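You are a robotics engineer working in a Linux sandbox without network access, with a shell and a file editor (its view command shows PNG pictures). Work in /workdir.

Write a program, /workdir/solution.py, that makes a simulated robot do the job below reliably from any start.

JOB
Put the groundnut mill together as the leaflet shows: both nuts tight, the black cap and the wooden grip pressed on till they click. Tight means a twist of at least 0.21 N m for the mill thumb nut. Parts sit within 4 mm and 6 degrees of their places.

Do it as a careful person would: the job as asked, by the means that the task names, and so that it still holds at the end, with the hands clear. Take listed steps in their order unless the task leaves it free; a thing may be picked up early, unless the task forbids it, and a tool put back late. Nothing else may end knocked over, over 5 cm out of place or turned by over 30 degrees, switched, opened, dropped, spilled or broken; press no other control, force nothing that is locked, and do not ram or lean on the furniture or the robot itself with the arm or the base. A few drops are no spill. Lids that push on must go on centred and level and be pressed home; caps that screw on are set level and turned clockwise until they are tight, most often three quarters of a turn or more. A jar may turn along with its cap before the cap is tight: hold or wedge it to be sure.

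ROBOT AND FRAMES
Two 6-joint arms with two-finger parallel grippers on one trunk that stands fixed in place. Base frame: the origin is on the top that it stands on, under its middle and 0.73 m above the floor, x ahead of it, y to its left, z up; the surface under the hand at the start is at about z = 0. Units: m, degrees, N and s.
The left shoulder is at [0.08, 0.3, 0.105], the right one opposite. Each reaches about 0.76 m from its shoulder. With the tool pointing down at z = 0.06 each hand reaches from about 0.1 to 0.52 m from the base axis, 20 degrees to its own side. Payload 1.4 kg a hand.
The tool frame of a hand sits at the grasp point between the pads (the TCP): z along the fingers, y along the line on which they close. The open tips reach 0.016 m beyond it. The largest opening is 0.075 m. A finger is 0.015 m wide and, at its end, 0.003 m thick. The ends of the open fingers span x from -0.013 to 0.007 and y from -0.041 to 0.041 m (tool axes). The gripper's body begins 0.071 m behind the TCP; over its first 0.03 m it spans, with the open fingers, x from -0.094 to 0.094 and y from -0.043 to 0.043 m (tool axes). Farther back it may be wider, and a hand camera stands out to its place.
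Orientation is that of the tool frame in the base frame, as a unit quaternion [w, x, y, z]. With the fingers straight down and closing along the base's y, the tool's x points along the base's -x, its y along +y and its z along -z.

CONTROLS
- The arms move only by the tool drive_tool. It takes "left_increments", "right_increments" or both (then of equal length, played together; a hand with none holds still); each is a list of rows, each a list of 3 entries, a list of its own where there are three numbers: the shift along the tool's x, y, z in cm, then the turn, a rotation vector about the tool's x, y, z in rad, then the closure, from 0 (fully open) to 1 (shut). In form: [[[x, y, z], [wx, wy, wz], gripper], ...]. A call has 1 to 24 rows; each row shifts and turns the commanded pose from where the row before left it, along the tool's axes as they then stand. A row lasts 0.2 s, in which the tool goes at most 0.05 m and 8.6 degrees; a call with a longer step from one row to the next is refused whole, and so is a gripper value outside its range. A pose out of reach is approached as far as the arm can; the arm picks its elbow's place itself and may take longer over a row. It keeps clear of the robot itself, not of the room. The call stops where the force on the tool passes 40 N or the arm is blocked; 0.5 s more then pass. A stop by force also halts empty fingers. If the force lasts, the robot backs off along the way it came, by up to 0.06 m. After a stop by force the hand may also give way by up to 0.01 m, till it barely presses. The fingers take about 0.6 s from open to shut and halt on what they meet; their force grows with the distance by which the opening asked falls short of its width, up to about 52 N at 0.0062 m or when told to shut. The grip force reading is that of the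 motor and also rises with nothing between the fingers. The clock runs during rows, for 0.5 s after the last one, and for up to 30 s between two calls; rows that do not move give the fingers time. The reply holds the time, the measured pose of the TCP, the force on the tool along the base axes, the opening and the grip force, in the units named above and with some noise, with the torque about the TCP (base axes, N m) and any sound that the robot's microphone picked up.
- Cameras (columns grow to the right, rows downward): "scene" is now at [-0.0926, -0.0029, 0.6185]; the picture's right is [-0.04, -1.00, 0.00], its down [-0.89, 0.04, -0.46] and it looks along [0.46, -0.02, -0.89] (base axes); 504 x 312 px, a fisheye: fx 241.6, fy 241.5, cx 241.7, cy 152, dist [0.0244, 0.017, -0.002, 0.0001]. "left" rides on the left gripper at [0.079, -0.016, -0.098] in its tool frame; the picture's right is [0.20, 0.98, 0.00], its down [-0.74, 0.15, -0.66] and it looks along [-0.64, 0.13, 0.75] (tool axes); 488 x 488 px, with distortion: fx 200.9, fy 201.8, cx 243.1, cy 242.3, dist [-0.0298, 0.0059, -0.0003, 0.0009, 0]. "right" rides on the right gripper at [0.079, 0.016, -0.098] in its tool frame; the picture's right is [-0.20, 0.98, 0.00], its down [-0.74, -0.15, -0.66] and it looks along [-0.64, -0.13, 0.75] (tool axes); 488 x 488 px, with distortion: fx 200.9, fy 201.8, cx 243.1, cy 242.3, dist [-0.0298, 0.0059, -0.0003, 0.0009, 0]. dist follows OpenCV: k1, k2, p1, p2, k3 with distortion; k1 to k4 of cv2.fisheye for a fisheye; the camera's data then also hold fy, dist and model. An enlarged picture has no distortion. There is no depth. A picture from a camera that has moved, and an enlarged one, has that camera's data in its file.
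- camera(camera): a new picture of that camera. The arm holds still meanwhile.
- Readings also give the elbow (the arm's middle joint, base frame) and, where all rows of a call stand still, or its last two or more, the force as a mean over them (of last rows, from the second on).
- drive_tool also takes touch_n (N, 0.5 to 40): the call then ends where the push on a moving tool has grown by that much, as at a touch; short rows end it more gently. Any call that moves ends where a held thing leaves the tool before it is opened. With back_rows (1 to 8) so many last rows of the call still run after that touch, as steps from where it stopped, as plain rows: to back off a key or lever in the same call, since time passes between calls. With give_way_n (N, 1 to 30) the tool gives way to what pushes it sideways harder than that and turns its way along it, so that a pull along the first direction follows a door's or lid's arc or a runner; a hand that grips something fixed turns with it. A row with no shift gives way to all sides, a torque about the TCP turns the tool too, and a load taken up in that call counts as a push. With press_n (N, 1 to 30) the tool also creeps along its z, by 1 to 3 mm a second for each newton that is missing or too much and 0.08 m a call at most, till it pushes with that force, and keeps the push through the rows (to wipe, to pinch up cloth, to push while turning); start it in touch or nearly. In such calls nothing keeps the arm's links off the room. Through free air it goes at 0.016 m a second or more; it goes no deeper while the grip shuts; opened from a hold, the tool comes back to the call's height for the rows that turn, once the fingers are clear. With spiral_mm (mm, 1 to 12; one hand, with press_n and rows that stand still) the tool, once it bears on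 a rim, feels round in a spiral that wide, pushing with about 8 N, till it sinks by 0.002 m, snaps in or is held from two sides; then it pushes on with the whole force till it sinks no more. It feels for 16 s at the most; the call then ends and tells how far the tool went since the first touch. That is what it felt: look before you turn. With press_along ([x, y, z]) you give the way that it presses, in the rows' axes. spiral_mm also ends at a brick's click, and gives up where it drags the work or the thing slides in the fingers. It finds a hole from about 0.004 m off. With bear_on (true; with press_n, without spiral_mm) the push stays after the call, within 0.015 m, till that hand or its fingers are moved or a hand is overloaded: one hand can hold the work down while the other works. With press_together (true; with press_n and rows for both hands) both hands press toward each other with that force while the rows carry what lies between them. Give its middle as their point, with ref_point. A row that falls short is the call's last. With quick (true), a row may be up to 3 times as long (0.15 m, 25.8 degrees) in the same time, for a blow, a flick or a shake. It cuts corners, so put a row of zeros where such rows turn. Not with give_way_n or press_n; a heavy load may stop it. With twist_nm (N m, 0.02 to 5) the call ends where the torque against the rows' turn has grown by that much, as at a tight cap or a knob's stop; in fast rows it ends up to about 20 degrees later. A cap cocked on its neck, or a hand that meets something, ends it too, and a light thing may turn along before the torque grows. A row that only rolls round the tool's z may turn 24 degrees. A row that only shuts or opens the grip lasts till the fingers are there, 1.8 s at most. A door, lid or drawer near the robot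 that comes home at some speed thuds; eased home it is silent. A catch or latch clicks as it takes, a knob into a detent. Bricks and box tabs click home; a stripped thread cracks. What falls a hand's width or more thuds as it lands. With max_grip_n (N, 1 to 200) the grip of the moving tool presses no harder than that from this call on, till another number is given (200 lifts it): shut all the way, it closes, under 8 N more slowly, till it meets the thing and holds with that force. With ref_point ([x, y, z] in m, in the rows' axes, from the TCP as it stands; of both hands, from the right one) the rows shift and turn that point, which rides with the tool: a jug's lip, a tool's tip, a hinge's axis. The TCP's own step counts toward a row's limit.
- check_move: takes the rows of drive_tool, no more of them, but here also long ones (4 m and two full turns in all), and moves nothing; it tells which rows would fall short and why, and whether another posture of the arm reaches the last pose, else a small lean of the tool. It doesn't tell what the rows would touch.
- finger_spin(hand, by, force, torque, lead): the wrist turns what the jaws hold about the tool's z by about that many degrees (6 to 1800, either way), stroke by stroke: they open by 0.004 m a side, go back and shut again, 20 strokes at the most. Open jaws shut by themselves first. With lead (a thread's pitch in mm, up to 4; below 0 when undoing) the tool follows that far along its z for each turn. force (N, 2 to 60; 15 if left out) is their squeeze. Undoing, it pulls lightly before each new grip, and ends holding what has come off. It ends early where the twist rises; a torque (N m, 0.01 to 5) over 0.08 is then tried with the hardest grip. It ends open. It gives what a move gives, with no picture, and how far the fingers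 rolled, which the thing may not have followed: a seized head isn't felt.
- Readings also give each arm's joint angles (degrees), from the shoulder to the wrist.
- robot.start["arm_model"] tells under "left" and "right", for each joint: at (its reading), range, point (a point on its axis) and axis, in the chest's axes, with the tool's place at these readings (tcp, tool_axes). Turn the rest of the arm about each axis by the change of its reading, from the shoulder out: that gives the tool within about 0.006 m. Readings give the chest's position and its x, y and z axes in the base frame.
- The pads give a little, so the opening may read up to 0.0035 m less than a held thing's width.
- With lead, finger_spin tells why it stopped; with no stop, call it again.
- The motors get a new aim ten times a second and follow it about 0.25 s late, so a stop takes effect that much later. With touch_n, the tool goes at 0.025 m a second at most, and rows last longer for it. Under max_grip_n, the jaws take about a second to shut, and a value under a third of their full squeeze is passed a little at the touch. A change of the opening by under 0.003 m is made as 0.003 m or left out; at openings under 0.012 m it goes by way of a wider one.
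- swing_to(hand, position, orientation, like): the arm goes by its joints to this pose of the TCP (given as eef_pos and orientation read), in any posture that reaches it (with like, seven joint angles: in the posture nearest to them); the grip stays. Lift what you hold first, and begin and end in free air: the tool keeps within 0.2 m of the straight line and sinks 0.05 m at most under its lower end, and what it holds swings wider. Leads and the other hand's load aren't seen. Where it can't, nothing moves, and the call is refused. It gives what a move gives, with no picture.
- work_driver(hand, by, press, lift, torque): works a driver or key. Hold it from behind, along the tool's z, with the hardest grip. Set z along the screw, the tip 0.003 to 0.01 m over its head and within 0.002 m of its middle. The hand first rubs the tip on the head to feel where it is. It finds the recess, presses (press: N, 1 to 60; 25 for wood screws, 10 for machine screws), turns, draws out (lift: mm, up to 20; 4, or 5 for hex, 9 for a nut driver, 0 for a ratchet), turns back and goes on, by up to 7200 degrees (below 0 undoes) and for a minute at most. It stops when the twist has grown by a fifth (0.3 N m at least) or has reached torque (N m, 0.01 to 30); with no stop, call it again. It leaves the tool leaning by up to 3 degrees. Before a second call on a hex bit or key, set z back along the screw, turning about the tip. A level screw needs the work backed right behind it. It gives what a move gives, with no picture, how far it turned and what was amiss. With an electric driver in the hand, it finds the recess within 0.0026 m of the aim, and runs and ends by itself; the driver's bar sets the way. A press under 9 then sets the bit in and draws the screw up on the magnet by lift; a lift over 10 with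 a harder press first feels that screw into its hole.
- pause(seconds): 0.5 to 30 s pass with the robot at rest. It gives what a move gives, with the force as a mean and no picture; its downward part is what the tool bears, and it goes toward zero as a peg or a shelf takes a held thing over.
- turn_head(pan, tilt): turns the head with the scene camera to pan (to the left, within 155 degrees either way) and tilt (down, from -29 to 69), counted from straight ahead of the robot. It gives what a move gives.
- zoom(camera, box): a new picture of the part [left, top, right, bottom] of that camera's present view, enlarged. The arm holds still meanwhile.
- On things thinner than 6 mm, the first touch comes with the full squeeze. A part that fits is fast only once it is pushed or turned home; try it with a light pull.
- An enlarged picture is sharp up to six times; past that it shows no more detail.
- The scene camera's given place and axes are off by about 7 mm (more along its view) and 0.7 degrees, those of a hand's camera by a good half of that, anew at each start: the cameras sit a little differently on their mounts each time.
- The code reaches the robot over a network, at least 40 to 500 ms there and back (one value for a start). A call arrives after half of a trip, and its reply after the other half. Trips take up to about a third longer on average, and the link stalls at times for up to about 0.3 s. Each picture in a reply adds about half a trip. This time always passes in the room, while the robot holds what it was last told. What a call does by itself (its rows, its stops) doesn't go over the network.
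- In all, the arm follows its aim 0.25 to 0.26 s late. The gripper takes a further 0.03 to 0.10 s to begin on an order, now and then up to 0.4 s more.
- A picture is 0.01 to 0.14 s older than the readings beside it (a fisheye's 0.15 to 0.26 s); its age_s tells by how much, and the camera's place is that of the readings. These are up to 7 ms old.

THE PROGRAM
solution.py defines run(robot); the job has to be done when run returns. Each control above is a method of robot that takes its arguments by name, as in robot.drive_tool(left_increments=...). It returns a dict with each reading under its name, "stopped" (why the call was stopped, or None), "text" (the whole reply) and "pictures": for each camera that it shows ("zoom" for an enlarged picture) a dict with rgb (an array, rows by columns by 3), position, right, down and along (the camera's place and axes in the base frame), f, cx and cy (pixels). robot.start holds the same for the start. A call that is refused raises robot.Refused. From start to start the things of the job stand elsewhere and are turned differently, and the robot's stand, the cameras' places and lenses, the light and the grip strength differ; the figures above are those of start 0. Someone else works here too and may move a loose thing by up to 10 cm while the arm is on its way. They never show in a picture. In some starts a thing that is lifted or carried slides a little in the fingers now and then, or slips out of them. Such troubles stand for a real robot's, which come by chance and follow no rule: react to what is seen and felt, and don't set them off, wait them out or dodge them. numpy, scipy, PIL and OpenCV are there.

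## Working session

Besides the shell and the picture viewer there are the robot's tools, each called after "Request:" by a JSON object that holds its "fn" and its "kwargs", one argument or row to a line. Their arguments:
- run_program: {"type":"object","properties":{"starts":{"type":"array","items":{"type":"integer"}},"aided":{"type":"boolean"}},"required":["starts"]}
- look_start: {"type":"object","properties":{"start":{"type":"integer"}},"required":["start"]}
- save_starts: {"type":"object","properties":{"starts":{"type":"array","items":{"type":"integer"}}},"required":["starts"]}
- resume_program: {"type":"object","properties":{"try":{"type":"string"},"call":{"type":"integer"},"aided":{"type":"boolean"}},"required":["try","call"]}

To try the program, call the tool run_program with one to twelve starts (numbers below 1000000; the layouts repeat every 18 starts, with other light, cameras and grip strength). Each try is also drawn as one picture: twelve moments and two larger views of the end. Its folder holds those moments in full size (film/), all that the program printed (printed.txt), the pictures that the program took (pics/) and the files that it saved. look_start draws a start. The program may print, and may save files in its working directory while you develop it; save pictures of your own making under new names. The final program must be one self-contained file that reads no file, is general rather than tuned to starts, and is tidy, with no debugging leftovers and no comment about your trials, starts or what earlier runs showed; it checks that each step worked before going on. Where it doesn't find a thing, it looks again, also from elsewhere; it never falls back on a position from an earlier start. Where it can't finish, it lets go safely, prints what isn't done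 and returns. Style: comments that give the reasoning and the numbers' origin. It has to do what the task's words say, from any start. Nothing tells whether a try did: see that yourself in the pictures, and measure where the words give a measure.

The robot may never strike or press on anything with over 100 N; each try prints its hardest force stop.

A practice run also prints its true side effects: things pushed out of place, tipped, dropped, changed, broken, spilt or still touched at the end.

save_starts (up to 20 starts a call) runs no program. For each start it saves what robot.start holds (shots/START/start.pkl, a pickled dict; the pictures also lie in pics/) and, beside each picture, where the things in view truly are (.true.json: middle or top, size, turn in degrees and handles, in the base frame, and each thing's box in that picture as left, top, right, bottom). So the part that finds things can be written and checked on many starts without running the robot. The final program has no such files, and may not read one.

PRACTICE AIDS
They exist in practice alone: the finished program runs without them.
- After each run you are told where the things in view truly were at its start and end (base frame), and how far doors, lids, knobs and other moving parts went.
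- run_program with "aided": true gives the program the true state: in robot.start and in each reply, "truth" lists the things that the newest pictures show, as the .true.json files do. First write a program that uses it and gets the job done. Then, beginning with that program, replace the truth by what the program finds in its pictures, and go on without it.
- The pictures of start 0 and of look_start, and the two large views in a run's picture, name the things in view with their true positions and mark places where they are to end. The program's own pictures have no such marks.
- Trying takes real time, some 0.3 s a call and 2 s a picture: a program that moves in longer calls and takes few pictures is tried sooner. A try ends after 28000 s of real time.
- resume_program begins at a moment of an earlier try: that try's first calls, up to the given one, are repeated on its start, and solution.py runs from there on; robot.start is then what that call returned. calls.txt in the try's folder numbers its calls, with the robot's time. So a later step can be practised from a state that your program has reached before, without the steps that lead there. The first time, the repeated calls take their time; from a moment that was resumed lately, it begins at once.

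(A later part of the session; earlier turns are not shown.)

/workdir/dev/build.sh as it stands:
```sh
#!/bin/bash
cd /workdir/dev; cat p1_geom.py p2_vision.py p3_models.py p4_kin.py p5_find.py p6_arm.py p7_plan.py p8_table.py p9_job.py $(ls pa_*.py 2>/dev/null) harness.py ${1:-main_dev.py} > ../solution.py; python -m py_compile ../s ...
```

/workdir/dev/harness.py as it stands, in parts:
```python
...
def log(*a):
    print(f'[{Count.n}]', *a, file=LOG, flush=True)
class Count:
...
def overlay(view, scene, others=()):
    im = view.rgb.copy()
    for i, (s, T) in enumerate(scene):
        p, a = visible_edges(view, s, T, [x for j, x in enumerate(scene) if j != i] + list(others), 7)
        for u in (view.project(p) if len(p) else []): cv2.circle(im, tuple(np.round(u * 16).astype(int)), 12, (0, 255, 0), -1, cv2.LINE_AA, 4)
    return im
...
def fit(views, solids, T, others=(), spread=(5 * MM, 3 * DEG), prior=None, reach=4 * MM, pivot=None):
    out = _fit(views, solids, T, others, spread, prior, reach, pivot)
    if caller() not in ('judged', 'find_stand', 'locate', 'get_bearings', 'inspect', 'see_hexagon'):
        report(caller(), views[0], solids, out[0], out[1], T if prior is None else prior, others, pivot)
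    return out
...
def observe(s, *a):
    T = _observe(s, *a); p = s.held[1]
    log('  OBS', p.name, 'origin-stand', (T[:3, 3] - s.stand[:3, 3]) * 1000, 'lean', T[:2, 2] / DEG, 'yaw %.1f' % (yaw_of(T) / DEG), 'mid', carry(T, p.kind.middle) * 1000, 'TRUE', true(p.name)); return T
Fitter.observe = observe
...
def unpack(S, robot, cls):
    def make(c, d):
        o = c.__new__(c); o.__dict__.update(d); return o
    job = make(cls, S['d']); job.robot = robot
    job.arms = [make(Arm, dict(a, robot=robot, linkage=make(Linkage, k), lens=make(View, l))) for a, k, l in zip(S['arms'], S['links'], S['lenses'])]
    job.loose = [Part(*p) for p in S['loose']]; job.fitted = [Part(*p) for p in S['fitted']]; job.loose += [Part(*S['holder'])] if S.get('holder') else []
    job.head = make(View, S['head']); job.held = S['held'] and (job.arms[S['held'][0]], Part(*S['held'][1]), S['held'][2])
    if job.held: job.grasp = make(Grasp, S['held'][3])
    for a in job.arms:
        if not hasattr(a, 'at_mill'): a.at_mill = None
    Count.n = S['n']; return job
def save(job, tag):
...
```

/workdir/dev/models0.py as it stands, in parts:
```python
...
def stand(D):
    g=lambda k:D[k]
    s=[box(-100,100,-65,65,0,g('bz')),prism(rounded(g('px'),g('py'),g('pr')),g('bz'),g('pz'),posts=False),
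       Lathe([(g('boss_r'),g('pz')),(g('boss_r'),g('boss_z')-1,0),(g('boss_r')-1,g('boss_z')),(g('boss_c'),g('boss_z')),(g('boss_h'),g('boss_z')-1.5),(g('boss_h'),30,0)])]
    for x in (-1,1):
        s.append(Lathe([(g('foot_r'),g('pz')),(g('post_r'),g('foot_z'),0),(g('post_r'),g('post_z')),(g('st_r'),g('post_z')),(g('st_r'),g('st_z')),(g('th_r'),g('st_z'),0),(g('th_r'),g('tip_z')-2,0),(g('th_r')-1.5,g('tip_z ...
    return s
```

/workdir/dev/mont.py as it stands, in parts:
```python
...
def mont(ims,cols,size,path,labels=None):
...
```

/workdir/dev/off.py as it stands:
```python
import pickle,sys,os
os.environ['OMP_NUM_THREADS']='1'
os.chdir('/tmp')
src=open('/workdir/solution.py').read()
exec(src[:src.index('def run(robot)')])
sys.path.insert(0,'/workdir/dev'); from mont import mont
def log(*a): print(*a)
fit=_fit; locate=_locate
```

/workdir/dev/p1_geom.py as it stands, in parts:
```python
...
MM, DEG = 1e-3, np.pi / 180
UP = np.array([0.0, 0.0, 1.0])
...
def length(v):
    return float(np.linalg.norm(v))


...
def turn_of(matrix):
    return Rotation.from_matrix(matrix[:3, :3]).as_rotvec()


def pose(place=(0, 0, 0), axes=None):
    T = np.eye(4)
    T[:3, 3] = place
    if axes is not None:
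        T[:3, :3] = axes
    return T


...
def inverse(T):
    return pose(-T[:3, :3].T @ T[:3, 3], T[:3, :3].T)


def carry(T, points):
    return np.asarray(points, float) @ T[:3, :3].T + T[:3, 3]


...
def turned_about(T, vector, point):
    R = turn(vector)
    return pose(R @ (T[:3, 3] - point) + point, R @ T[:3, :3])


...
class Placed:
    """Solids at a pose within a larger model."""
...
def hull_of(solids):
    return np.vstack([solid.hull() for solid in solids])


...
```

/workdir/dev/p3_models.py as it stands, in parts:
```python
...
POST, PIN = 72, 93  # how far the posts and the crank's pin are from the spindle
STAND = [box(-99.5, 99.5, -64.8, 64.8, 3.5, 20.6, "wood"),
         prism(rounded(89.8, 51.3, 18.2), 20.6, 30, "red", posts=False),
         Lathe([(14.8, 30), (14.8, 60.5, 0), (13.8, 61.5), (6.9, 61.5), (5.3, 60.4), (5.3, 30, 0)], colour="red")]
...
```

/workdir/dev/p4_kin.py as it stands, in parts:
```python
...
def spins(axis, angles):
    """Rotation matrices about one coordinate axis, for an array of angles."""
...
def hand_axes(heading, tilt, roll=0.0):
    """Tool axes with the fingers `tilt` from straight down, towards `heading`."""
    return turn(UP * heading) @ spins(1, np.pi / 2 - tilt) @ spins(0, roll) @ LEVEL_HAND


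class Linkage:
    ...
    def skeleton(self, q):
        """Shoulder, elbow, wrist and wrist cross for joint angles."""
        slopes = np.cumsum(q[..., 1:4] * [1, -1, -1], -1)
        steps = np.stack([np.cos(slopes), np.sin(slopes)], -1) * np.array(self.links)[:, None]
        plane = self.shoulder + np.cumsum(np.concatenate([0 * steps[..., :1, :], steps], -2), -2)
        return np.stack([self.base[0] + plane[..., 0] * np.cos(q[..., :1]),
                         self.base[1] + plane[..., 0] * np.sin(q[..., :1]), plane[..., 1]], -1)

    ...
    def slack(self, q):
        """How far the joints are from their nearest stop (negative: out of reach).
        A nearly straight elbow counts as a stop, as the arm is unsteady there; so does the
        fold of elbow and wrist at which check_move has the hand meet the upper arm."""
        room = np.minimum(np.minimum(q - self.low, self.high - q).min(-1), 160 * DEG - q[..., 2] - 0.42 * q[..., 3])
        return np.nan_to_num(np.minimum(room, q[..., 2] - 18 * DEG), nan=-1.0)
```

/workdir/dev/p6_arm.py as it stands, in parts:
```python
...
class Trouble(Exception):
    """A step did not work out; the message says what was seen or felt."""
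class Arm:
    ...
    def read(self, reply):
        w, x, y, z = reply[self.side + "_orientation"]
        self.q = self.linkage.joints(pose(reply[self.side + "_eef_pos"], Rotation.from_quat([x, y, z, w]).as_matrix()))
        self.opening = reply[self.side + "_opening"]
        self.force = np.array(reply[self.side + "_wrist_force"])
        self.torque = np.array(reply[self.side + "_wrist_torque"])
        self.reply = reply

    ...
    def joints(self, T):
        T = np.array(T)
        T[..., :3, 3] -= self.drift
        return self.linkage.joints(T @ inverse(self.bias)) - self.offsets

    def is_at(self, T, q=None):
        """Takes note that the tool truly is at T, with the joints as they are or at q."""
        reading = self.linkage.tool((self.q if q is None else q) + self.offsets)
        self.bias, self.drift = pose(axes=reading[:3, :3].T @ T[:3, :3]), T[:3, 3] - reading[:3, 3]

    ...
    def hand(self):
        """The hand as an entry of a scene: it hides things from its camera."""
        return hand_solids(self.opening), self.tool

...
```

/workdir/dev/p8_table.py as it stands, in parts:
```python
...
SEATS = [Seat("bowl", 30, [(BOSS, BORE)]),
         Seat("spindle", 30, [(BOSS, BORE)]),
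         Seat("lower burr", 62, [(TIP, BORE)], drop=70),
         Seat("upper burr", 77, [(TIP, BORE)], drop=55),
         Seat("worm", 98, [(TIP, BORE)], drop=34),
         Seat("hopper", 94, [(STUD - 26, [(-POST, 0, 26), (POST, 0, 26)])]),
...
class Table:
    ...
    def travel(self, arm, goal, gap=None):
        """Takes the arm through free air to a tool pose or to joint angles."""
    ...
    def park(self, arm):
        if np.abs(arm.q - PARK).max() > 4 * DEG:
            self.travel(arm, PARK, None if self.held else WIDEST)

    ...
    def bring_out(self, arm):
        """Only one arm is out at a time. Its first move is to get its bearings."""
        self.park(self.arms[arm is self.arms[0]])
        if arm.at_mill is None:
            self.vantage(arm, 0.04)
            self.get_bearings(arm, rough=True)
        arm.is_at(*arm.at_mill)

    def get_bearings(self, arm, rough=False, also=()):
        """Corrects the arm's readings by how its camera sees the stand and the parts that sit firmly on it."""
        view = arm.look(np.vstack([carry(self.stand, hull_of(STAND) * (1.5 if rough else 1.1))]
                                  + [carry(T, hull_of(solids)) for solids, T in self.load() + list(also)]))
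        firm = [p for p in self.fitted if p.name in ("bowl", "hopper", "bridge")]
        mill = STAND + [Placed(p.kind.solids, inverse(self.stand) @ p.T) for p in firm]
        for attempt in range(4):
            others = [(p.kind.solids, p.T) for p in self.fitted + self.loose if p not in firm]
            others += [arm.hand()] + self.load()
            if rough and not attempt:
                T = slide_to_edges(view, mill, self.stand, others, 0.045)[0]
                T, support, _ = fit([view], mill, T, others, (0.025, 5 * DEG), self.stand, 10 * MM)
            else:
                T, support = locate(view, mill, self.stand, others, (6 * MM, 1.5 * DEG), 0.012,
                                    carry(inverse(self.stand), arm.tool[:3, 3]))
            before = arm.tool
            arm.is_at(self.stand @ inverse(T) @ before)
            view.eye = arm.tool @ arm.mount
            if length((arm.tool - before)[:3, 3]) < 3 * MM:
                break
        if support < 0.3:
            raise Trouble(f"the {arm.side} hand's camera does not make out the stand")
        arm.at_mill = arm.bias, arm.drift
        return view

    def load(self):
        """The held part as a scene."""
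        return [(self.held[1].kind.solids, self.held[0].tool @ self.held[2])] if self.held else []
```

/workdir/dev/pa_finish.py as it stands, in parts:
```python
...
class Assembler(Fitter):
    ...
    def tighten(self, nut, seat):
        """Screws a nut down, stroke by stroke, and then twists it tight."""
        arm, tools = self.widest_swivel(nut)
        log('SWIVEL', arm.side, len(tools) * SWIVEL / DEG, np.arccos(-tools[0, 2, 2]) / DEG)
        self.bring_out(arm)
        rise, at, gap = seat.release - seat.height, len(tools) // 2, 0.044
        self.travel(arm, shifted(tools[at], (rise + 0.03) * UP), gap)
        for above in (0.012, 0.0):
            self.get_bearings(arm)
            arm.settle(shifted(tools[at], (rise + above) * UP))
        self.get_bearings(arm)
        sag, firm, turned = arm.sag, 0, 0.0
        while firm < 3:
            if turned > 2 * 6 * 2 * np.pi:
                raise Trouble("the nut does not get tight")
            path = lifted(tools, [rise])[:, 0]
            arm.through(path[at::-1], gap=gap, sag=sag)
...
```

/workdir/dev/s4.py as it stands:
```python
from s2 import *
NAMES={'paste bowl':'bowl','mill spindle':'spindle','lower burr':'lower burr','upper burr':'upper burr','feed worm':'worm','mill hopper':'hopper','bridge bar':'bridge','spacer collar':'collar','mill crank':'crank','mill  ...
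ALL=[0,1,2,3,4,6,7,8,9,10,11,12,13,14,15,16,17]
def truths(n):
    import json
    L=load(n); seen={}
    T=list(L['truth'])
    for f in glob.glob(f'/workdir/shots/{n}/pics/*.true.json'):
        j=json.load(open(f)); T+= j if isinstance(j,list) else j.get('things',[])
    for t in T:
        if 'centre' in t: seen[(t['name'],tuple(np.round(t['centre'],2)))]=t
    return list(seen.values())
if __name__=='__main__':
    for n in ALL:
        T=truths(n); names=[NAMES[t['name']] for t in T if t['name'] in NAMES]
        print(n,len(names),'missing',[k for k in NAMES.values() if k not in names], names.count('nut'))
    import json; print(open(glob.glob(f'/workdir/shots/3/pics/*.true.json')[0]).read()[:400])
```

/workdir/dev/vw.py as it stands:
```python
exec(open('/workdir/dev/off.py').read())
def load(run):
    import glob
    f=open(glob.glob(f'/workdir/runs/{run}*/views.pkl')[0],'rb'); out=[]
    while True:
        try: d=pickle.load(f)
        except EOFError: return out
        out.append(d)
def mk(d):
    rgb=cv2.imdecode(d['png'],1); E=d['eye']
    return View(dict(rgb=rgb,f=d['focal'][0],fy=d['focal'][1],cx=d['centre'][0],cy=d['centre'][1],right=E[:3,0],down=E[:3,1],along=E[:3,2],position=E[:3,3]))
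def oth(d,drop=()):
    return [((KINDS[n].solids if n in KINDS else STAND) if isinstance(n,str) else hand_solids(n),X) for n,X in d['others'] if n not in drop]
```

```bash
cd /workdir/dev; python - <<'E'
s=open('p8_table.py').read()
a=s.index('    def get_bearings('); b=s.index('    def load(self)')
s=s[:a]+'''    def get_bearings(self, arm, also=()):
        """Corrects the arm's readings by how its camera sees the stand and the parts that sit firmly on it.
        A true fit has a support of 0.5 to 0.7, a false one about 0.3. Returns the picture, which shows `also` too."""
        firm = [p for p in self.fitted if p.name in ("bowl", "hopper", "bridge")]
        mill = STAND + [Placed(p.kind.solids, inverse(self.stand) @ p.T) for p in firm]
        rest = [(p.kind.solids, p.T) for p in self.fitted + self.loose if p not in firm]
        guess, found = (arm.tool, arm.q), []
        for roll in (None, 0, -5, 5)[arm.at_mill is None:]:
            arm.is_at(*guess)
            view = arm.look(np.vstack([carry(self.stand, hull_of(STAND) * (1.1 if roll is None else 1.5))]
                                      + [carry(T, hull_of(solids)) for solids, T in self.load() + list(also)]))
            for attempt in range(5):
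                others, before = rest + [arm.hand()] + self.load(), arm.tool
                if roll is not None and not attempt:
                    start = turned_about(self.stand, view.eye[:3, 2] * roll * DEG, self.stand[:3, 3] + 0.08 * UP)
                    T, support = locate(view, mill, start, others, (0.025, 5 * DEG), 0.036, wide=True)
                else:
                    T, support = locate(view, mill, self.stand, others, (6 * MM, 1.5 * DEG), 0.012,
                                        carry(inverse(self.stand), before[:3, 3]))
                arm.is_at(self.stand @ inverse(T) @ before)
                view.eye = arm.tool @ arm.mount
                if length((arm.tool - before)[:3, 3]) < 3 * MM:
                    break
            found.append((support, arm.tool, view))
            if support > 0.52:
                break
        support, tool, view = max(found, key=lambda f: f[0])
        if support < 0.42:
            arm.is_at(*guess)
            arm.at_mill = None
            raise Trouble(f"the {arm.side} hand's camera does not make out the stand")
        arm.is_at(tool)
        arm.learn(2 * MM, 0.5 * DEG)
        arm.at_mill = arm.tool, arm.q
        return view

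'''+s[b:]
s=s.replace("self.get_bearings(arm, rough=True)","self.get_bearings(arm)")
open('p8_table.py','w').write(s)
s=open('harness.py').read()
s=s.replace('''        if not hasattr(a, 'at_mill'): a.at_mill = None
''','''        if not hasattr(a, 'offsets'):
            a.offsets = np.zeros(6); a.sightings = []; a.bias, a.drift = a.at_mill; a.at_mill = None
''')
open('harness.py','w').write(s)
s=open('pa_finish.py').read()
s=s.replace("self.get_bearings(arm, rough=True)","self.get_bearings(arm)")
open('pa_finish.py','w').write(s)
E
./build.sh; cat > t43.py <<'E'
exec(open('/workdir/dev/vw.py').read())
import time
S=pickle.load(open('/workdir/runs/029_start0/state_13.pkl','rb')); job=unpack(S,None,Assembler); arm=job.arms[1]
D={}
for d in load('030'):
    if d['who']=='get_bearings': D.setdefault(d['n'],d)
_l=locate
def locate(*a,**k):
    t=time.time(); o=_l(*a,**k); print('   loc %.2f'%o[1],(o[0]-a[2])[:3,3]*1000,k,'%.1fs'%(time.time()-t)); return o
for learn in (0,1):
  arm.offsets=np.zeros(6); arm.sightings=[]
  for n in ([713,727,732] if learn else [])+[735,739,745]:
    if n not in D: continue
    d=D[n]; arm.q=d['arm'][1]; arm.opening=d['arm'][4]
    if not learn or not arm.sightings: arm.is_at(d['eye']@inverse(arm.mount)); arm.at_mill=1
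    def look(p):
        v=mk(d); v.eye=arm.tool@arm.mount; return v
    arm.look=look; b=arm.tool
    try: job.get_bearings(arm)
    except Trouble as e: print(e)
    print(n,(arm.tool-b)[:3,3]*1000,turn_of(arm.tool@inverse(b))/DEG,'off',arm.offsets/DEG,arm.drift*1000)
E
python t43.py
```

```text
   loc 0.32 [ 2.08 -0.14  0.8 ] {} 0.3s
   loc 0.58 [ -2.39 -25.8   24.2 ] {'wide': True} 2.2s
   loc 0.63 [-0.01 -0.05  0.1 ] {} 0.3s
735 [ 17.41  16.16 -30.46] [2.5  3.86 0.01] off [ 0.15 -0.38 -0.02  1.56 -0.54 -1.21] [15.99  3.65 -3.53]
   loc 0.31 [-4.    2.2   3.03] {} 0.3s
   loc 0.31 [-0.07  0.35 -0.38] {} 0.3s
   loc 0.57 [ -6.83 -22.49  23.67] {'wide': True} 2.5s
   loc 0.63 [-0.01  0.06  0.09] {} 0.3s
739 [ 17.43  13.76 -29.51] [2.55 2.65 0.71] off [ 0.05 -0.28 -0.07  1.94 -0.53 -1.38] [17.34  2.74 -3.56]
   loc 0.31 [ 1.19 -0.32  2.59] {} 0.3s
   loc 0.30 [-0.22  0.09  0.04] {} 0.3s
   loc 0.57 [ -2.3  -24.11  23.1 ] {'wide': True} 2.7s
   loc 0.62 [-0.01  0.08  0.14] {} 0.3s
745 [ 12.23  16.77 -27.25] [2.11 2.38 0.91] off [ 0.03 -0.31 -0.04  1.97 -0.44 -1.51] [16.84  2.67 -3.35]
   loc 0.62 [13.68  4.71 -1.72] {} 0.3s
   loc 0.64 [0.34 1.38 1.14] {} 0.3s
   loc 0.64 [-0.01  0.31  0.08] {} 0.3s
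713 [1.72 9.92 6.32] [-3.44  3.69 -1.07] off [-0.27 -0.35  0.14  1.72 -1.31 -4.96] [ 5.77  1.5  -0.55]
   loc 0.71 [ 0.1  -0.78  0.75] {} 0.3s
727 [ 0.2  -1.81 -1.75] [0.63 0.07 0.02] off [-0.22 -0.32  0.21  1.62 -1.18 -4.74] [ 6.27 -0.52 -1.84]
   loc 0.65 [10.99  3.98  2.06] {} 0.3s
   loc 0.64 [0.02 0.1  0.06] {} 0.3s
732 [-4.69  0.11  0.18] [-0.88  1.45 -0.21] off [ 0.49 -0.21  0.12  3.13 -1.35 -3.39] [ 9.25  0.93 -0.59]
   loc 0.61 [-2.11 -2.21 -1.12] {} 0.3s
   loc 0.63 [-0.01 -0.02  0.09] {} 0.3s
735 [5.61 0.88 0.05] [0.36 0.7  0.31] off [ 0.88 -0.31 -0.25  3.63 -1.44 -2.96] [14.41 -0.12 -1.49]
   loc 0.62 [-1.85  2.29  0.74] {} 0.3s
739 [ 1.61 -1.85 -0.44] [-0.15  0.1  -0.26] off [ 0.89 -0.47 -0.59  3.82 -1.44 -2.94] [14.71 -2.12 -2.22]
   loc 0.62 [ 0.45  0.17 -0.2 ] {} 0.3s
745 [-0.44 -0.2   0.19] [ 0.01 -0.08  0.15] off [ 0.9  -0.46 -0.55  3.77 -1.42 -2.94] [14.54 -2.35 -1.98]
```

```bash
cd /workdir/dev; cat > t44.py <<'E'
exec(open('/workdir/dev/t43.py').read().split('_l=locate')[0])
H={d['n']:d for d in load('030') if d['who']=='see_handle'}
ims=[]
for n,m in ((735,None),(736,737),(739,740),(745,None)):
    d=D[n]; arm.q=d['arm'][1]; arm.opening=d['arm'][4]
    if not arm.sightings: arm.is_at(d['eye']@inverse(arm.mount)); arm.at_mill=None
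    def look(p):
        v=mk(d); v.eye=arm.tool@arm.mount; return v
    arm.look=look; v=job.get_bearings(arm)
    if m: 
        d=H[m]; arm.q=d['arm'][1]; v=look(0)
    crank,grip=job.fitted[10],job.fitted[12]
    C=job.stand @ SEATS[10].place @ pose(axes=spins(1, 2 * DEG))
    others = [(STAND, job.stand), arm.hand()] + [(p.kind.solids, p.T) for p in job.fitted if p not in (crank, grip)]
    on=pose((PIN*MM,0,16*MM)); handle = crank.kind.solids + [Placed(grip.kind.solids, on)]
    C,s=locate(v,handle,C,others,(2 * MM, np.array([1, 1, 3]) * DEG), 8 * MM, np.zeros(3))
    C2,s2,_=fit([v],crank.kind.solids,C,others+[(grip.kind.solids,C@on)],(2*MM,1*DEG),reach=2*MM)
    G,s3,_=fit([v],grip.kind.solids,C@on,others+[(crank.kind.solids,C)],(2*MM,2*DEG),reach=2*MM)
    print(n,'%.2f %.2f %.2f'%(s,s2,s3),(inverse(job.stand@SEATS[10].place)@C)[:3,3]*1000,turn_of(inverse(job.stand@SEATS[10].place)@C)/DEG,'grip in crank',(inverse(C2)@G)[:3,3]*1000,turn_of(inverse(C2)@G)/DEG)
    if m: ims.append(overlay(v,[(handle,C)],others))
mont(ims,2,640,'/tmp/m.png')
E
python t44.py
```

```text
735 0.63 0.60 0.78 [0.05 0.01 0.89] [-0.44  2.93  0.34] grip in crank [94.26 -0.39 15.14] [0.53 0.24 0.13]
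736 0.55 0.57 0.82 [ 0.57 -0.26  1.09] [-0.53  2.98  0.34] grip in crank [94.24 -0.24 15.34] [-1.37  0.31  0.06]
739 0.49 0.50 0.83 [0.02 0.21 0.91] [-0.12  3.43  0.5 ] grip in crank [93.78  0.21 15.19] [-1.41  0.79  0.18]
745 0.55 0.49 0.81 [-0.74  0.55  0.94] [ 1.62  3.13 -4.82] grip in crank [93.13 -0.24 15.38] [0.64 0.26 0.04]
```

View /tmp/m.png

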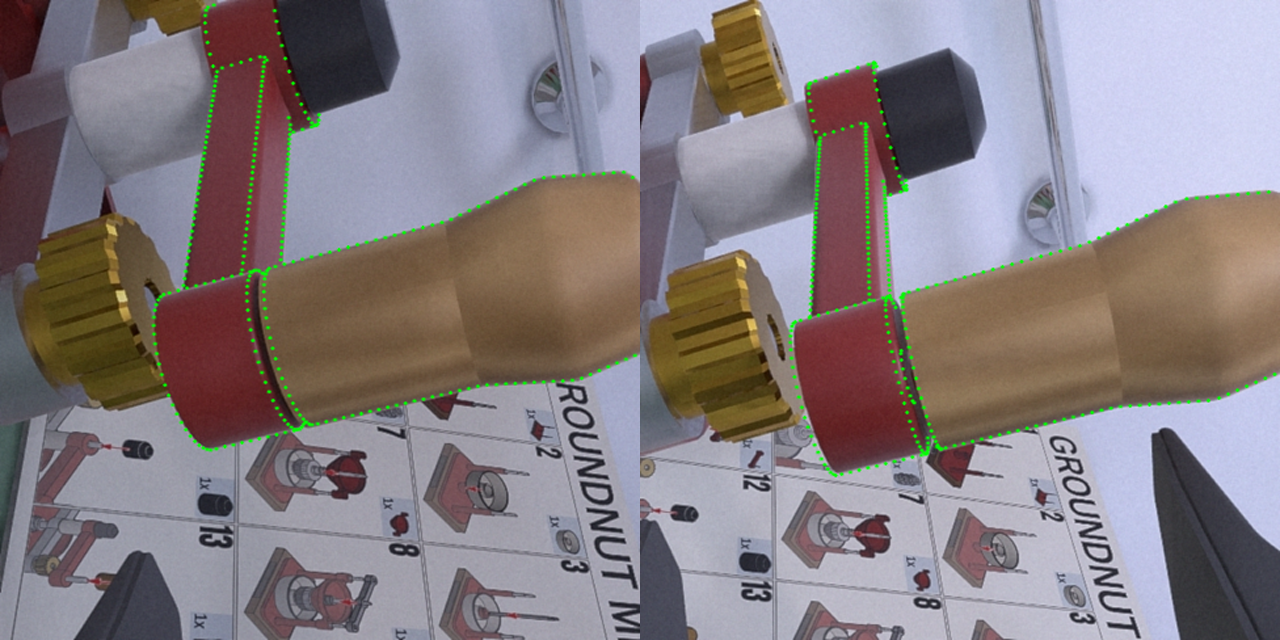

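```bash
cd /workdir; W=220 dev/lg 029 578 606 '   sag|see_hold|see_lean' | sed 's/origin-stand//; s/mid \[[^]]*\]//' | cut -c1-200; dev/pic 029 400 3 f0588 f0590 f0591 f0592 f0593 f0594
```

```text
[579] drive l 24 [207.4 41.5 175.8] F [ 0 1 -2] M [-0.13 -0.03 -0.11] o 26.2 
[580] drive l 20 [241.7 -24.1 56.6] F [-1 8 -2] M [-0.06 0.06 -0.06] o 26.2 
[580] travel left q [-72. 65. 79. 81. 39. -98.] t 13.2
[582] drive l 10 {'touch_n': 12} [244.1 -22.1 21.9] F [-1 6 -1] M [ 0.01 -0.08 -0.02] o 26.2 stopped in row 10 (left hand): the force on the tool changed by as much as was asked; the commanded pose no
[583] drive l 1 [245.9 -26.2 22.6] F [ 0 -3 1] M [0.05 0.08 0. ] o 44.0 
[584] drive l 5 [244.8 -20.7 50.6] F [ 0 -1 -5] M [-0.04 -0.09 0.05] o 44.0 
[584] === TAKE crank right merit 0.78 at [200. -10. 20.5] head -0 tilt 34 -> head 90 tilt 34 pt [30. 0. 7.] twist -29
[585] drive l 24 [272. 90.4 179.1] F [ 3 -2 3] M [0.07 0.08 0.08] o 75.0 
[586] drive l 24 [296.8 298.8 534.5] F [ 0 -2 -3] M [-0.09 0.09 0. ] o 75.0 
[587] drive l 1 [296.8 298.7 534.6] F [ 0 -1 -3] M [-0.09 0.1 0.01] o 75.0 
[587] travel left q [ -1. 130. 75. 40. 0. 0.] t 6.5
[588] drive r 24 [232.7 2.3 113.1] F [0 0 2] M [0.09 0.03 0.03] o 31.5 
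[589] drive r 5 [210. 4.3 74.6] F [ 1 -6 -1] M [0.06 0.09 0.1 ] o 31.5 
[589] travel right q [ 75. 85. 100. 61. -36. 72.] t 3.7
[590] sight crank sup 0.47 d [-9.99 -2.37 -6.13] r [-0.26 -0.04 1.2 ]
[591] drive r 5 [197.3 0.5 45.8] F [1 0 2] M [-0.12 0.1 0.04] o 31.5 
[592] drive r 2 [194.3 -5.1 41.5] F [ 1 -4 0] M [ 0.04 -0.01 0.07] o 31.5 
[593] drive r 2 [196.2 -3.5 43. ] F [-1 -5 -1] M [ 0.03 -0.06 0.03] o 31.5 
[594] sight crank sup 0.39 d [ 3.25 -1.76 -2.02] r [ 1.18 -0.17 -0.33]
[595] drive r 4 {'touch_n': 25} [197.7 -2.7 26. ] F [-2 1 2] M [-0.03 -0.01 -0.05] o 31.5 right hand out of reach, approached as far as the arm can: row 3 (row 3: the arm would meet the robot's body; 
[595] TROUBLE the fingers met something on their way to the crank
[596] drive r 1 [198.4 -2.7 25.7] F [-2 -1 3] M [-0.07 -0.04 -0.05] o 43.3 
[597] drive r 3 [198. -4.5 34.2] F [-1 -2 -2] M [ 0.06 -0.04 -0.03] o 43.3 
[597] === TAKE crank right merit 0.77 at [200. -10. 20.5] head 1 tilt 34 -> head 90 tilt 34 pt [30. 0. 7.] twist -29
[598] drive r 6 [205.3 -1.7 66.7] F [ 0 -1 -4] M [ 0.06 -0.07 -0.05] o 31.5 
[598] travel right q [ 75. 85. 101. 60. -35. 73.] t 1.0
[599] sight crank sup 0.68 d [-6.99 -3.45 -3.19] r [2.15 3.41 0.22]
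[600] drive r 4 [201.4 -3.6 43.7] F [0 5 1] M [-0.05 -0.05 -0.02] o 31.5 
[601] drive r 2 [201.1 -7.3 43.8] F [0 6 0] M [-0.05 -0.04 -0.07] o 31.5 
[602] sight crank sup 0.69 d [0.04 1.04 1.76] r [0.75 0.33 0.12]
[603] drive r 3 {'touch_n': 25} [202.9 -4.9 25.8] F [-1 1 2] M [-0.03 -0.04 -0.04] o 31.5 
[604] sight crank sup 0.67 d [-0.42 -0.2 -0.29] r [-0.02 -0.05 0.08]
[605] drive r 2 [201.5 -5. 22.6] F [-1 -6 1] M [ 0.02 -0.02 -0.05] o 31.5 
[606] drive r 1 [200.7 -4.9 22.6] F [ 0 -4 1] M [ 0.08 0.01 -0.07] o 13.2 
2
```

```bash
cd /workdir; grep -h "^\[595\]    drive" runs/029_start0/log.txt | cut -c90-; grep -h "out of reach" runs/0*/log.txt | cut -c1-400 | sed 's/.*F \[/[/' | head; python - <<'E'
exec(open('/workdir/dev/vw.py').read())
for d in load('029'):
    if d['n'] in (594,604): print(d['arm'][1]/DEG)
E
```

```text
 o 31.5  right hand out of reach, approached as far as the arm can: row 3 (row 3: the arm would meet the robot's body; short by 0.006 m and 0.0 degrees)
[ 0 -1  3] M [-0.08  0.07  0.05] o 75.0  right hand out of reach, approached as far as the arm can: row 3 (row 3: the arm would meet the robot's body; short by 0.007 m and 0.0 degrees)
[0 0 4] M [-0.01  0.08 -0.02] o 75.0  right hand out of reach, approached as far as the arm can: row 1 (row 1: the arm would meet the robot's body; short by 0.005 m and 1.0 degrees)
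[0 0 2] M [-0.08  0.06 -0.01] o 75.0  right hand out of reach, approached as far as the arm can: row 1 (row 1: the arm would meet the robot's body; short by 0.006 m and 0.0 degrees)
[1 1 2] M [-0.11  0.06  0.01] o 75.0  right hand out of reach, approached as far as the arm can: row 1 (row 1: the arm would meet the robot's body; short by 0.014 m and 4.0 degrees)
[-1  0  3] M [-0.12  0.02  0.01] o 75.0  right hand out of reach, approached as far as the arm can: row 1 (row 1: the arm would meet the robot's body; short by 0.011 m and 4.0 degrees)
[-2  1  2] M [-0.03 -0.01 -0.05] o 31.5  right hand out of reach, approached as far as the arm can: row 3 (row 3: the arm would meet the robot's body; short by 0.006 m and 0.0 degrees)
[ 76.45  83.41 105.04  56.78 -35.94  74.75]
[ 72.58  84.8  110.36  48.24 -30.35  71.3 ]
```

View /tmp/m.png

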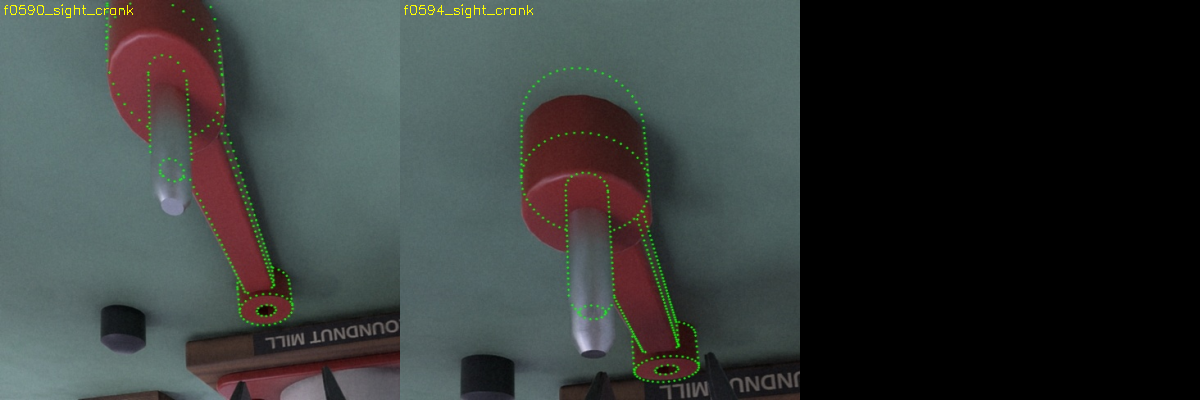

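```bash
cd /workdir/dev; cat > main_x.py <<'E'
def run(robot):
    job = Table(robot); arm = job.arms[1]; L = arm.linkage
    job.travel(arm, pose([0.3, -0.15, 0.15], hand_axes(30*DEG, 30 * DEG)))
    job.park(job.arms[0])
    def ok(T):
        A = L.tool(arm.aim); q = L.joints(T)
        if L.slack(q) < 0: return None
        S = inverse(A) @ T
        t = robot.check_move(right_increments=[[(S[:3, 3] * 100).tolist(), turn_of(S).tolist(), 0]])['text']
        if Count.n < 2 and 'body' in t: log(t[:600]); Count.n += 1
        return 'body' not in t
    for head, tilt, ys, zs in ((0, 34, (-0.12, -0.06, -0.03, 0, 0.04), (0.03, 0.1)), (0, 15, (-0.03,), (0.03, 0.1)), (45, 25, (-0.05, 0, 0.05, .1), (0.03, 0.1)), (90, 25, (-0.05, 0, 0.05, .12), (0.03, .12)), (135, 25, (0, 0.05), (0.03,))):
        for y in ys:
            for z in zs:
                P = lambda x: pose([x, y, z], hand_axes(head * DEG, tilt * DEG))
                lo, hi = 0.0, 0.28
                for k in range(7):
                    m = (lo + hi) / 2; r = ok(P(m))
                    if r: hi = m
                    else: lo = m; why = r
                T = P(hi); q = L.joints(T)
                log(head, tilt, y, z, 'x %.0f' % (hi * 1000), why, 'cam', carry(T, [0.084, 0.016, -0.111]) * 1000, 'cross', L.skeleton(q)[3] * 1000, 'q', np.round(q / DEG))
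E
./build.sh main_x.py
```

```text
(no output)
```

Request:
{"fn": "run_program", "kwargs": {
  "starts": [0]
}}

```text
start 0: the program ran to its end; ended at 22 s after 209 calls; force stops 0; side effects: none; picture: runs/031_start0/film.png
truly, at the start (base frame, m): paste bowl middle [0.405, 0.283, 0.017], turned -98.0 degrees; mill spindle middle [0.418, -0.19, 0.1], turned -92.0 degrees; lower burr middle [0.153, -0.037, 0.008], turned 146.0 degrees; upper burr middle [0.243, -0.178, 0.011], turned -37.0 degrees; feed worm middle [0.384, -0.265, 0.017], turned 147.0 degrees; mill hopper middle [0.219, 0.271, 0.026], turned -176.0 degrees; bridge bar middle [0.127, 0.089, 0.007], turned 143.0 degrees; spacer collar middle [0.243, -0.285, 0.015], turned 36.0 degrees; mill crank middle [0.477, 0.083, 0.021], turned 99.0 degrees; mill thumb nut middle [0.346, -0.145, 0.01], turned -18.0 degrees; mill thumb nut middle [0.45, -0.318, 0.01], turned 32.0 degrees; spindle cap middle [0.256, -0.098, 0.01], turned -14.0 degrees; crank grip middle [0.603, -0.266, 0.014], turned -25.0 degrees; little burner cap middle [0.425, -0.385, 0.008], turned -90.0 degrees; spindle holder middle [0.418, -0.19, 0.023], turned -92.0 degrees; burner crown middle [0.425, -0.48, 0.011], turned -90.0 degrees
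truly, at the end (base frame, m): paste bowl middle [0.405, 0.283, 0.017], turned -98.0 degrees; mill spindle middle [0.422, -0.192, 0.1], turned -86.0 degrees; lower burr middle [0.153, -0.037, 0.008], turned 146.0 degrees; upper burr middle [0.243, -0.178, 0.011], turned -37.0 degrees; feed worm middle [0.384, -0.265, 0.017], turned 147.0 degrees; mill hopper middle [0.219, 0.271, 0.026], turned -176.0 degrees; bridge bar middle [0.127, 0.089, 0.007], turned 143.0 degrees; spacer collar middle [0.243, -0.285, 0.015], turned 36.0 degrees; mill crank middle [0.477, 0.083, 0.021], turned 99.0 degrees; mill thumb nut middle [0.346, -0.145, 0.01], turned -18.0 degrees; mill thumb nut middle [0.45, -0.318, 0.01], turned 32.0 degrees; spindle cap middle [0.256, -0.098, 0.01], turned -14.0 degrees; crank grip middle [0.603, -0.266, 0.014], turned -25.0 degrees; spindle holder middle [0.422, -0.192, 0.023], turned -94.0 degrees; mill stand middle [0.355, 0.02, 0.089], turned -90.0 degrees; little burner cap middle [0.425, -0.385, 0.008], turned -90.0 degrees
```

```bash
cd /workdir; sed 's/  */ /g' runs/031_start0/log.txt | grep -v "sag\|travel" | cut -c1-260
```

```text
[0] 0 34 -0.12 0.03 x 39 None cam [ -92.33 -104. 75.05] cross [ -17.16 -119.95 192.48] q [113. 98. 122. 81. -31. 117.]
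[0] 0 34 -0.12 0.1 x 39 None cam [ -92.33 -104. 145.05] cross [ -17.16 -119.95 262.48] q [113. 102. 109. 98. -31. 117.]
[0] right hand would fall short: row 1 (row 1: the arm would meet the robot's body; short by 0.009 m and 1.0 degrees; no clear posture reaches the last pose from here; it does with the tool turned by [0.0, 15.0, 0.0] degrees about the base axes)
[1] right hand would fall short: row 1 (row 1: the arm would meet the robot's body; short by 0.007 m and 1.0 degrees; no clear posture reaches the last pose from here; it does with the tool turned by [0.0, 15.0, 0.0] degrees about the base axes)
[2] 0 34 -0.06 0.03 x 158 False cam [ 25.79 -44. 75.05] cross [100.96 -59.95 192.48] q [ 80. 93. 117. 60. -33. 78.]
[2] 0 34 -0.06 0.1 x 68 False cam [-63.9 -44. 145.05] cross [ 11.28 -59.95 262.48] q [101. 93. 101. 90. -33. 104.]
[2] 0 34 -0.03 0.03 x 177 False cam [ 45.48 -14. 75.05] cross [120.65 -29.95 192.48] q [ 77. 87. 111. 58. -33. 75.]
[2] 0 34 -0.03 0.1 x 149 False cam [ 17.04 -14. 145.05] cross [ 92.21 -29.95 262.48] q [ 83. 91. 98. 78. -34. 82.]
[2] 0 34 0 0.03 x 179 False cam [47.67 16. 75.05] cross [122.84 0.05 192.48] q [ 78. 80. 103. 59. -33. 76.]
[2] 0 34 0 0.1 x 153 False cam [ 21.42 16. 145.05] cross [ 96.59 0.05 262.48] q [ 83. 84. 91. 78. -34. 82.]
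[2] 0 34 0.04 0.03 x 160 False cam [27.98 56. 75.05] cross [103.15 40.05 192.48] q [ 83. 72. 93. 64. -34. 81.]
[2] 0 34 0.04 0.1 x 120 False cam [-11.4 56. 145.05] cross [ 63.78 40.05 262.48] q [ 89. 75. 80. 84. -34. 89.]
[2] 0 15 -0.03 0.03 x 142 False cam [ 32.32 -14. 115.48] cross [141.63 -29.95 202.03] q [ 73. 85. 107. 64. -14. 73.]
[2] 0 15 -0.03 0.1 x 114 False cam [ 3.88 -14. 185.48] cross [113.19 -29.95 272.03] q [ 79. 90. 95. 82. -15. 78.]
[2] 45 25 -0.05 0.03 x 92 False cam [ -6.44 -125.69 95.1 ] cross [ 70.33 -71.48 199.32] q [ 87. 101. 123. 49. -17. 40.]
[2] 45 25 -0.05 0.1 x 55 False cam [ -43.63 -125.69 165.1 ] cross [ 33.14 -71.48 269.32] q [ 97. 104. 108. 69. -19. 49.]
[2] 45 25 0 0.03 x 96 False cam [ -2.07 -75.69 95.1 ] cross [ 74.7 -21.48 199.32] q [ 87. 89. 113. 48. -16. 39.]
[2] 45 25 0 0.1 x 57 False cam [-41.44 -75.69 165.1 ] cross [ 35.33 -21.48 269.32] q [ 95. 93. 99. 67. -19. 47.]
[2] 45 25 0.05 0.03 x 142 False cam [ 43.87 -25.69 95.1 ] cross [120.64 28.52 199.32] q [ 80. 78. 100. 47. -14. 32.]
[2] 45 25 0.05 0.1 x 101 False cam [ 2.31 -25.69 165.1 ] cross [ 79.08 28.52 269.32] q [ 87. 83. 89. 65. -16. 39.]
[2] 45 25 0.1 0.03 x 142 False cam [43.87 24.31 95.1 ] cross [120.64 78.52 199.32] q [ 81. 68. 87. 51. -14. 33.]
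[2] 45 25 0.1 0.1 x 105 False cam [ 6.68 24.31 165.1 ] cross [ 83.45 78.52 269.32] q [ 86. 72. 75. 67. -16. 39.]
[2] 90 25 -0.05 0.03 x 88 False cam [ 71.5 -173.04 95.1 ] cross [ 87.45 -80.42 199.32] q [ 83. 104. 126. 43. 3. -6.]
[2] 90 25 -0.05 0.12 x 44 False cam [ 27.75 -173.04 185.1 ] cross [ 43.7 -80.42 289.32] q [ 94. 108. 108. 65. -2. 4.]
[2] 90 25 0 0.03 x 101 False cam [ 84.62 -123.04 95.1 ] cross [100.57 -30.42 199.32] q [ 81. 92. 116. 41. 4. -8.]
[2] 90 25 0 0.12 x 61 False cam [ 45.25 -123.04 185.1 ] cross [ 61.2 -30.42 289.32] q [ 90. 97. 100. 63. 0. -0.]
[2] 90 25 0.05 0.03 x 90 False cam [ 73.69 -73.04 95.1 ] cross [ 89.64 19.58 199.32] q [ 85. 82. 105. 42. 2. -5.]
[2] 90 25 0.05 0.12 x 44 False cam [ 27.75 -73.04 185.1 ] cross [ 43.7 19.58 289.32] q [93. 86. 89. 62. -1. 3.]
[2] 90 25 0.12 0.03 x 63 False cam [47.44 -3.04 95.1 ] cross [ 63.39 89.58 199.32] q [90. 68. 87. 46. 0. -0.]
[2] 90 25 0.12 0.12 x 22 False cam [ 5.87 -3.04 185.1 ] cross [ 21.82 89.58 289.32] q [96. 70. 70. 66. -2. 5.]
[2] 135 25 0 0.03 x 98 False cam [174.13 -98.32 95.1 ] cross [119.91 -21.55 199.32] q [ 78. 87. 110. 53. 21. -55.]
[2] 135 25 0.05 0.03 x 88 False cam [163.19 -48.32 95.1 ] cross [108.98 28.45 199.32] q [ 82. 77. 99. 53. 20. -51.]
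```

```bash
cd /workdir/dev; cat s7.py | head -40; cat t36.py | head -20; grep -h "LOWERED\|INSPECT\|SUNK" ../runs/026_start0/log.txt ../runs/026_start1/log.txt | sed 's/  */ /g' | cut -c1-90 | paste -sd' ' | fold -w 2000
```

```text
from s4 import *
import time,sys
LYING=pose((0,0,11.8*MM),spins(1,np.array(86.7*DEG)))
def run(n,verbose=True):
    v=View(stitched(load(n)['tiles'])); C=Colours(v); TR=truths(n)
    lo,hi=(0.04,-0.45),(0.68,0.62)
    t0=time.time()
    f=search(v,C,KINDS['plate'],np.eye(4),lo,hi,[]); S=f[0][1]
    spread=(10*MM,[0.7*DEG,0.7*DEG,10*DEG])
    tries=[slide_to_edges(v,STAND,turned_about(S,UP*a*DEG,S[:3,3]),[],15*MM) for a in range(-12,13,2)]
    T,sup,cov=max((fit([v],STAND,T,[],spread,S,4*MM) for T,_ in sorted(tries,key=lambda t:-t[1])[:3]),key=lambda f:f[1])
    if sup<0.62: print(n,'stand support',sup)
    L=upright([*T[:2,3],0],yaw_of(T)); v.eye=L@inverse(T)@v.eye; S=L
    if verbose: print(n,'stand',np.round([x[0] for x in f],2),S[:3,3].round(3),round(yaw_of(S)/DEG,1),'z',round(T[2,3]*1000,1),round(sup,2),'t',round(time.time()-t0,1))
    known=[(STAND,S)]; out={}
    for name in ['holder','bowl','hopper','crank','bridge','nut','grip','upper burr','lower burr','collar','worm','cap']:
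        k=KINDS[name]; t0=time.time()
        f=search(v,C,k,LYING if name=='grip' else np.eye(4),lo,hi,known,count=2 if name=='nut' else 1)
        tr=[t for t in TR if NAMES.get(t['name'])==name] or [t for t in TR if t['name']=='mill spindle']
        s=''
        for sc,T in f[:2 if name=='nut' else 1]:
            c=carry(T,k.middle); e=min((c[:2]-t['centre'][:2] for t in tr),key=length); known.append((k.solids,T))
            if name=='holder': known.append((MODELS['spindle'],upright(T[:3,3]+6*MM*UP)))
            s+=f" err {np.round(e*1000,1)}"+(f" dyaw {wrap(yaw_of(T)-tr[0]['yaw']*DEG,k.period or 2*np.pi)/DEG:.1f}" if k.period or name=='grip' else '')
            out.setdefault(name,[]).append((sc,length(e),T))
        out[name+'2']=f[2 if name=='nut' else 1][0] if len(f)>(2 if name=='nut' else 1) else 0
        if verbose: print('  ',name.ljust(11),np.round([x[0] for x in f],2),s,'t',round(time.time()-t0,1))
    return out,S,v,known
def job(n): return run(n,False)[:2]
if __name__=='__main__':
    for n in sys.argv[1:]: run(int(n))
    if len(sys.argv)==1:
        import multiprocessing as mp; cv2.setNumThreads(1); R=dict(zip(ALL,mp.Pool(2).map(job,ALL)))
        pickle.dump({n:(r[0],r[1]) for n,r in R.items()},open('layouts.pkl','wb'))
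        for k in R[0][0]:
            if k[-1]!='2': print(k.ljust(11),' '.join(f"{min(x[0] for x in R[n][0][k]):.1f}/{R[n][0][k+'2']:.1f}"+('!' if max(x[1] for x in R[n][0][k])>0.035 else '') if k in R[n][0] else '---' for n in ALL))
exec(open('/workdir/dev/vw.py').read())
import time
J=unpack(pickle.load(open('/workdir/runs/027_start0/state_10.pkl','rb')),None,Assembler)
d=[d for d in load('027') if d['who']=='hex'][0]
J.arms[0].look=lambda p:mk(d)
J.see_hexagon(J.arms[0])
for step,name in((10,'crank'),(11,'cap'),(12,'grip')):
    t=time.time(); part=J.named(name)[0]; m=J.choose_move(part,step)
    f = lambda T: 'head %.0f tilt %.0f' % (np.arctan2(-T[0, 1], T[1, 1]) / DEG, np.arccos(-T[2, 2]) / DEG)
    print(name,m.arm.side,m.merit,bool(m.seat),f(m.source@m.grasp.tool),f(m.target@m.grasp.tool),m.grasp.point,m.twist/DEG,m.target[:3,3],time.time()-t)
    for arm,sp,g,me,ta,tw in J.seat_ways(part,step): print('   ',arm.side,[(x.point[0]*1000,f(T@x.tool),round(y,2),round(z/DEG)) for x,y,T,z in sorted(zip(g,me,ta,tw),key=lambda e:-e[1])[:5]])
[40] SUNK 5.1 [42] LOWERED 0.5 [46] INSPECT bowl sup 0.74 [0.2 1.05 0.44] [0.27 0.29] [74] SUNK 3.6 [76] LOWERED -1.1 [80] INSPECT spindle sup 0.58 [ 0.38 0.04 13.97] [0.15 0.23] [115] SUNK 3.7 [117] LOWERED 0.3 [121] INSPECT lower burr sup 0.53 [-0.97 -0.62 0.14] [-0.2 0.3] [152] SUNK 7.8 [154] LOWERED 0.2 [158] INSPECT upper burr sup 0.62 [-0.83 -0.09 2.26] [0.24 0.09] [189] SUNK 3.6 [191] LOWERED -4.1 [195] INSPECT worm sup 0.59 [-0.57 -0.22 0.24] [0.05 0.18] [246] SUNK 5.6 [248] LOWERED 0.0 [252] INSPECT hopper sup 0.72 [-0.5 0.14 0.42] [0.2 0.08] [276] SUNK 5.3 [291] SUNK 4.6 [293] LOWERED -1.4 [297] INSPECT bridge sup 0.72 [-0.13 0.23 0.32] [-0.12 -0.08] [330] SUNK 5.9 [332] LOWERED -0.7 [336] INSPECT nut sup 0.62 [1.03 0.19 6.61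] [-0.24 -0.26] [424] SUNK 4.0 [426] LOWERED -0.8 [430] INSPECT nut sup 0.59 [ 0.23 -0.57 7.64] [0.11 0.36] [40] SUNK 6.4 [42] LOWERED -1.6 [46] INSPECT bowl sup 0.82 [ 0.14 -0.92 0.09] [0.17 0.11] [77] SUNK 3.9 [79] LOWERED 12.8 [83] INSPECT spindle sup 0.55 [ 0.27 0.58 14.77] [0.48 0.12] [106] SUNK 5.8 [108] LOWERED -3.9 [112] INSPECT lower burr sup 0.56 [0.34 0.58 1.06] [-0. 0.13]
```

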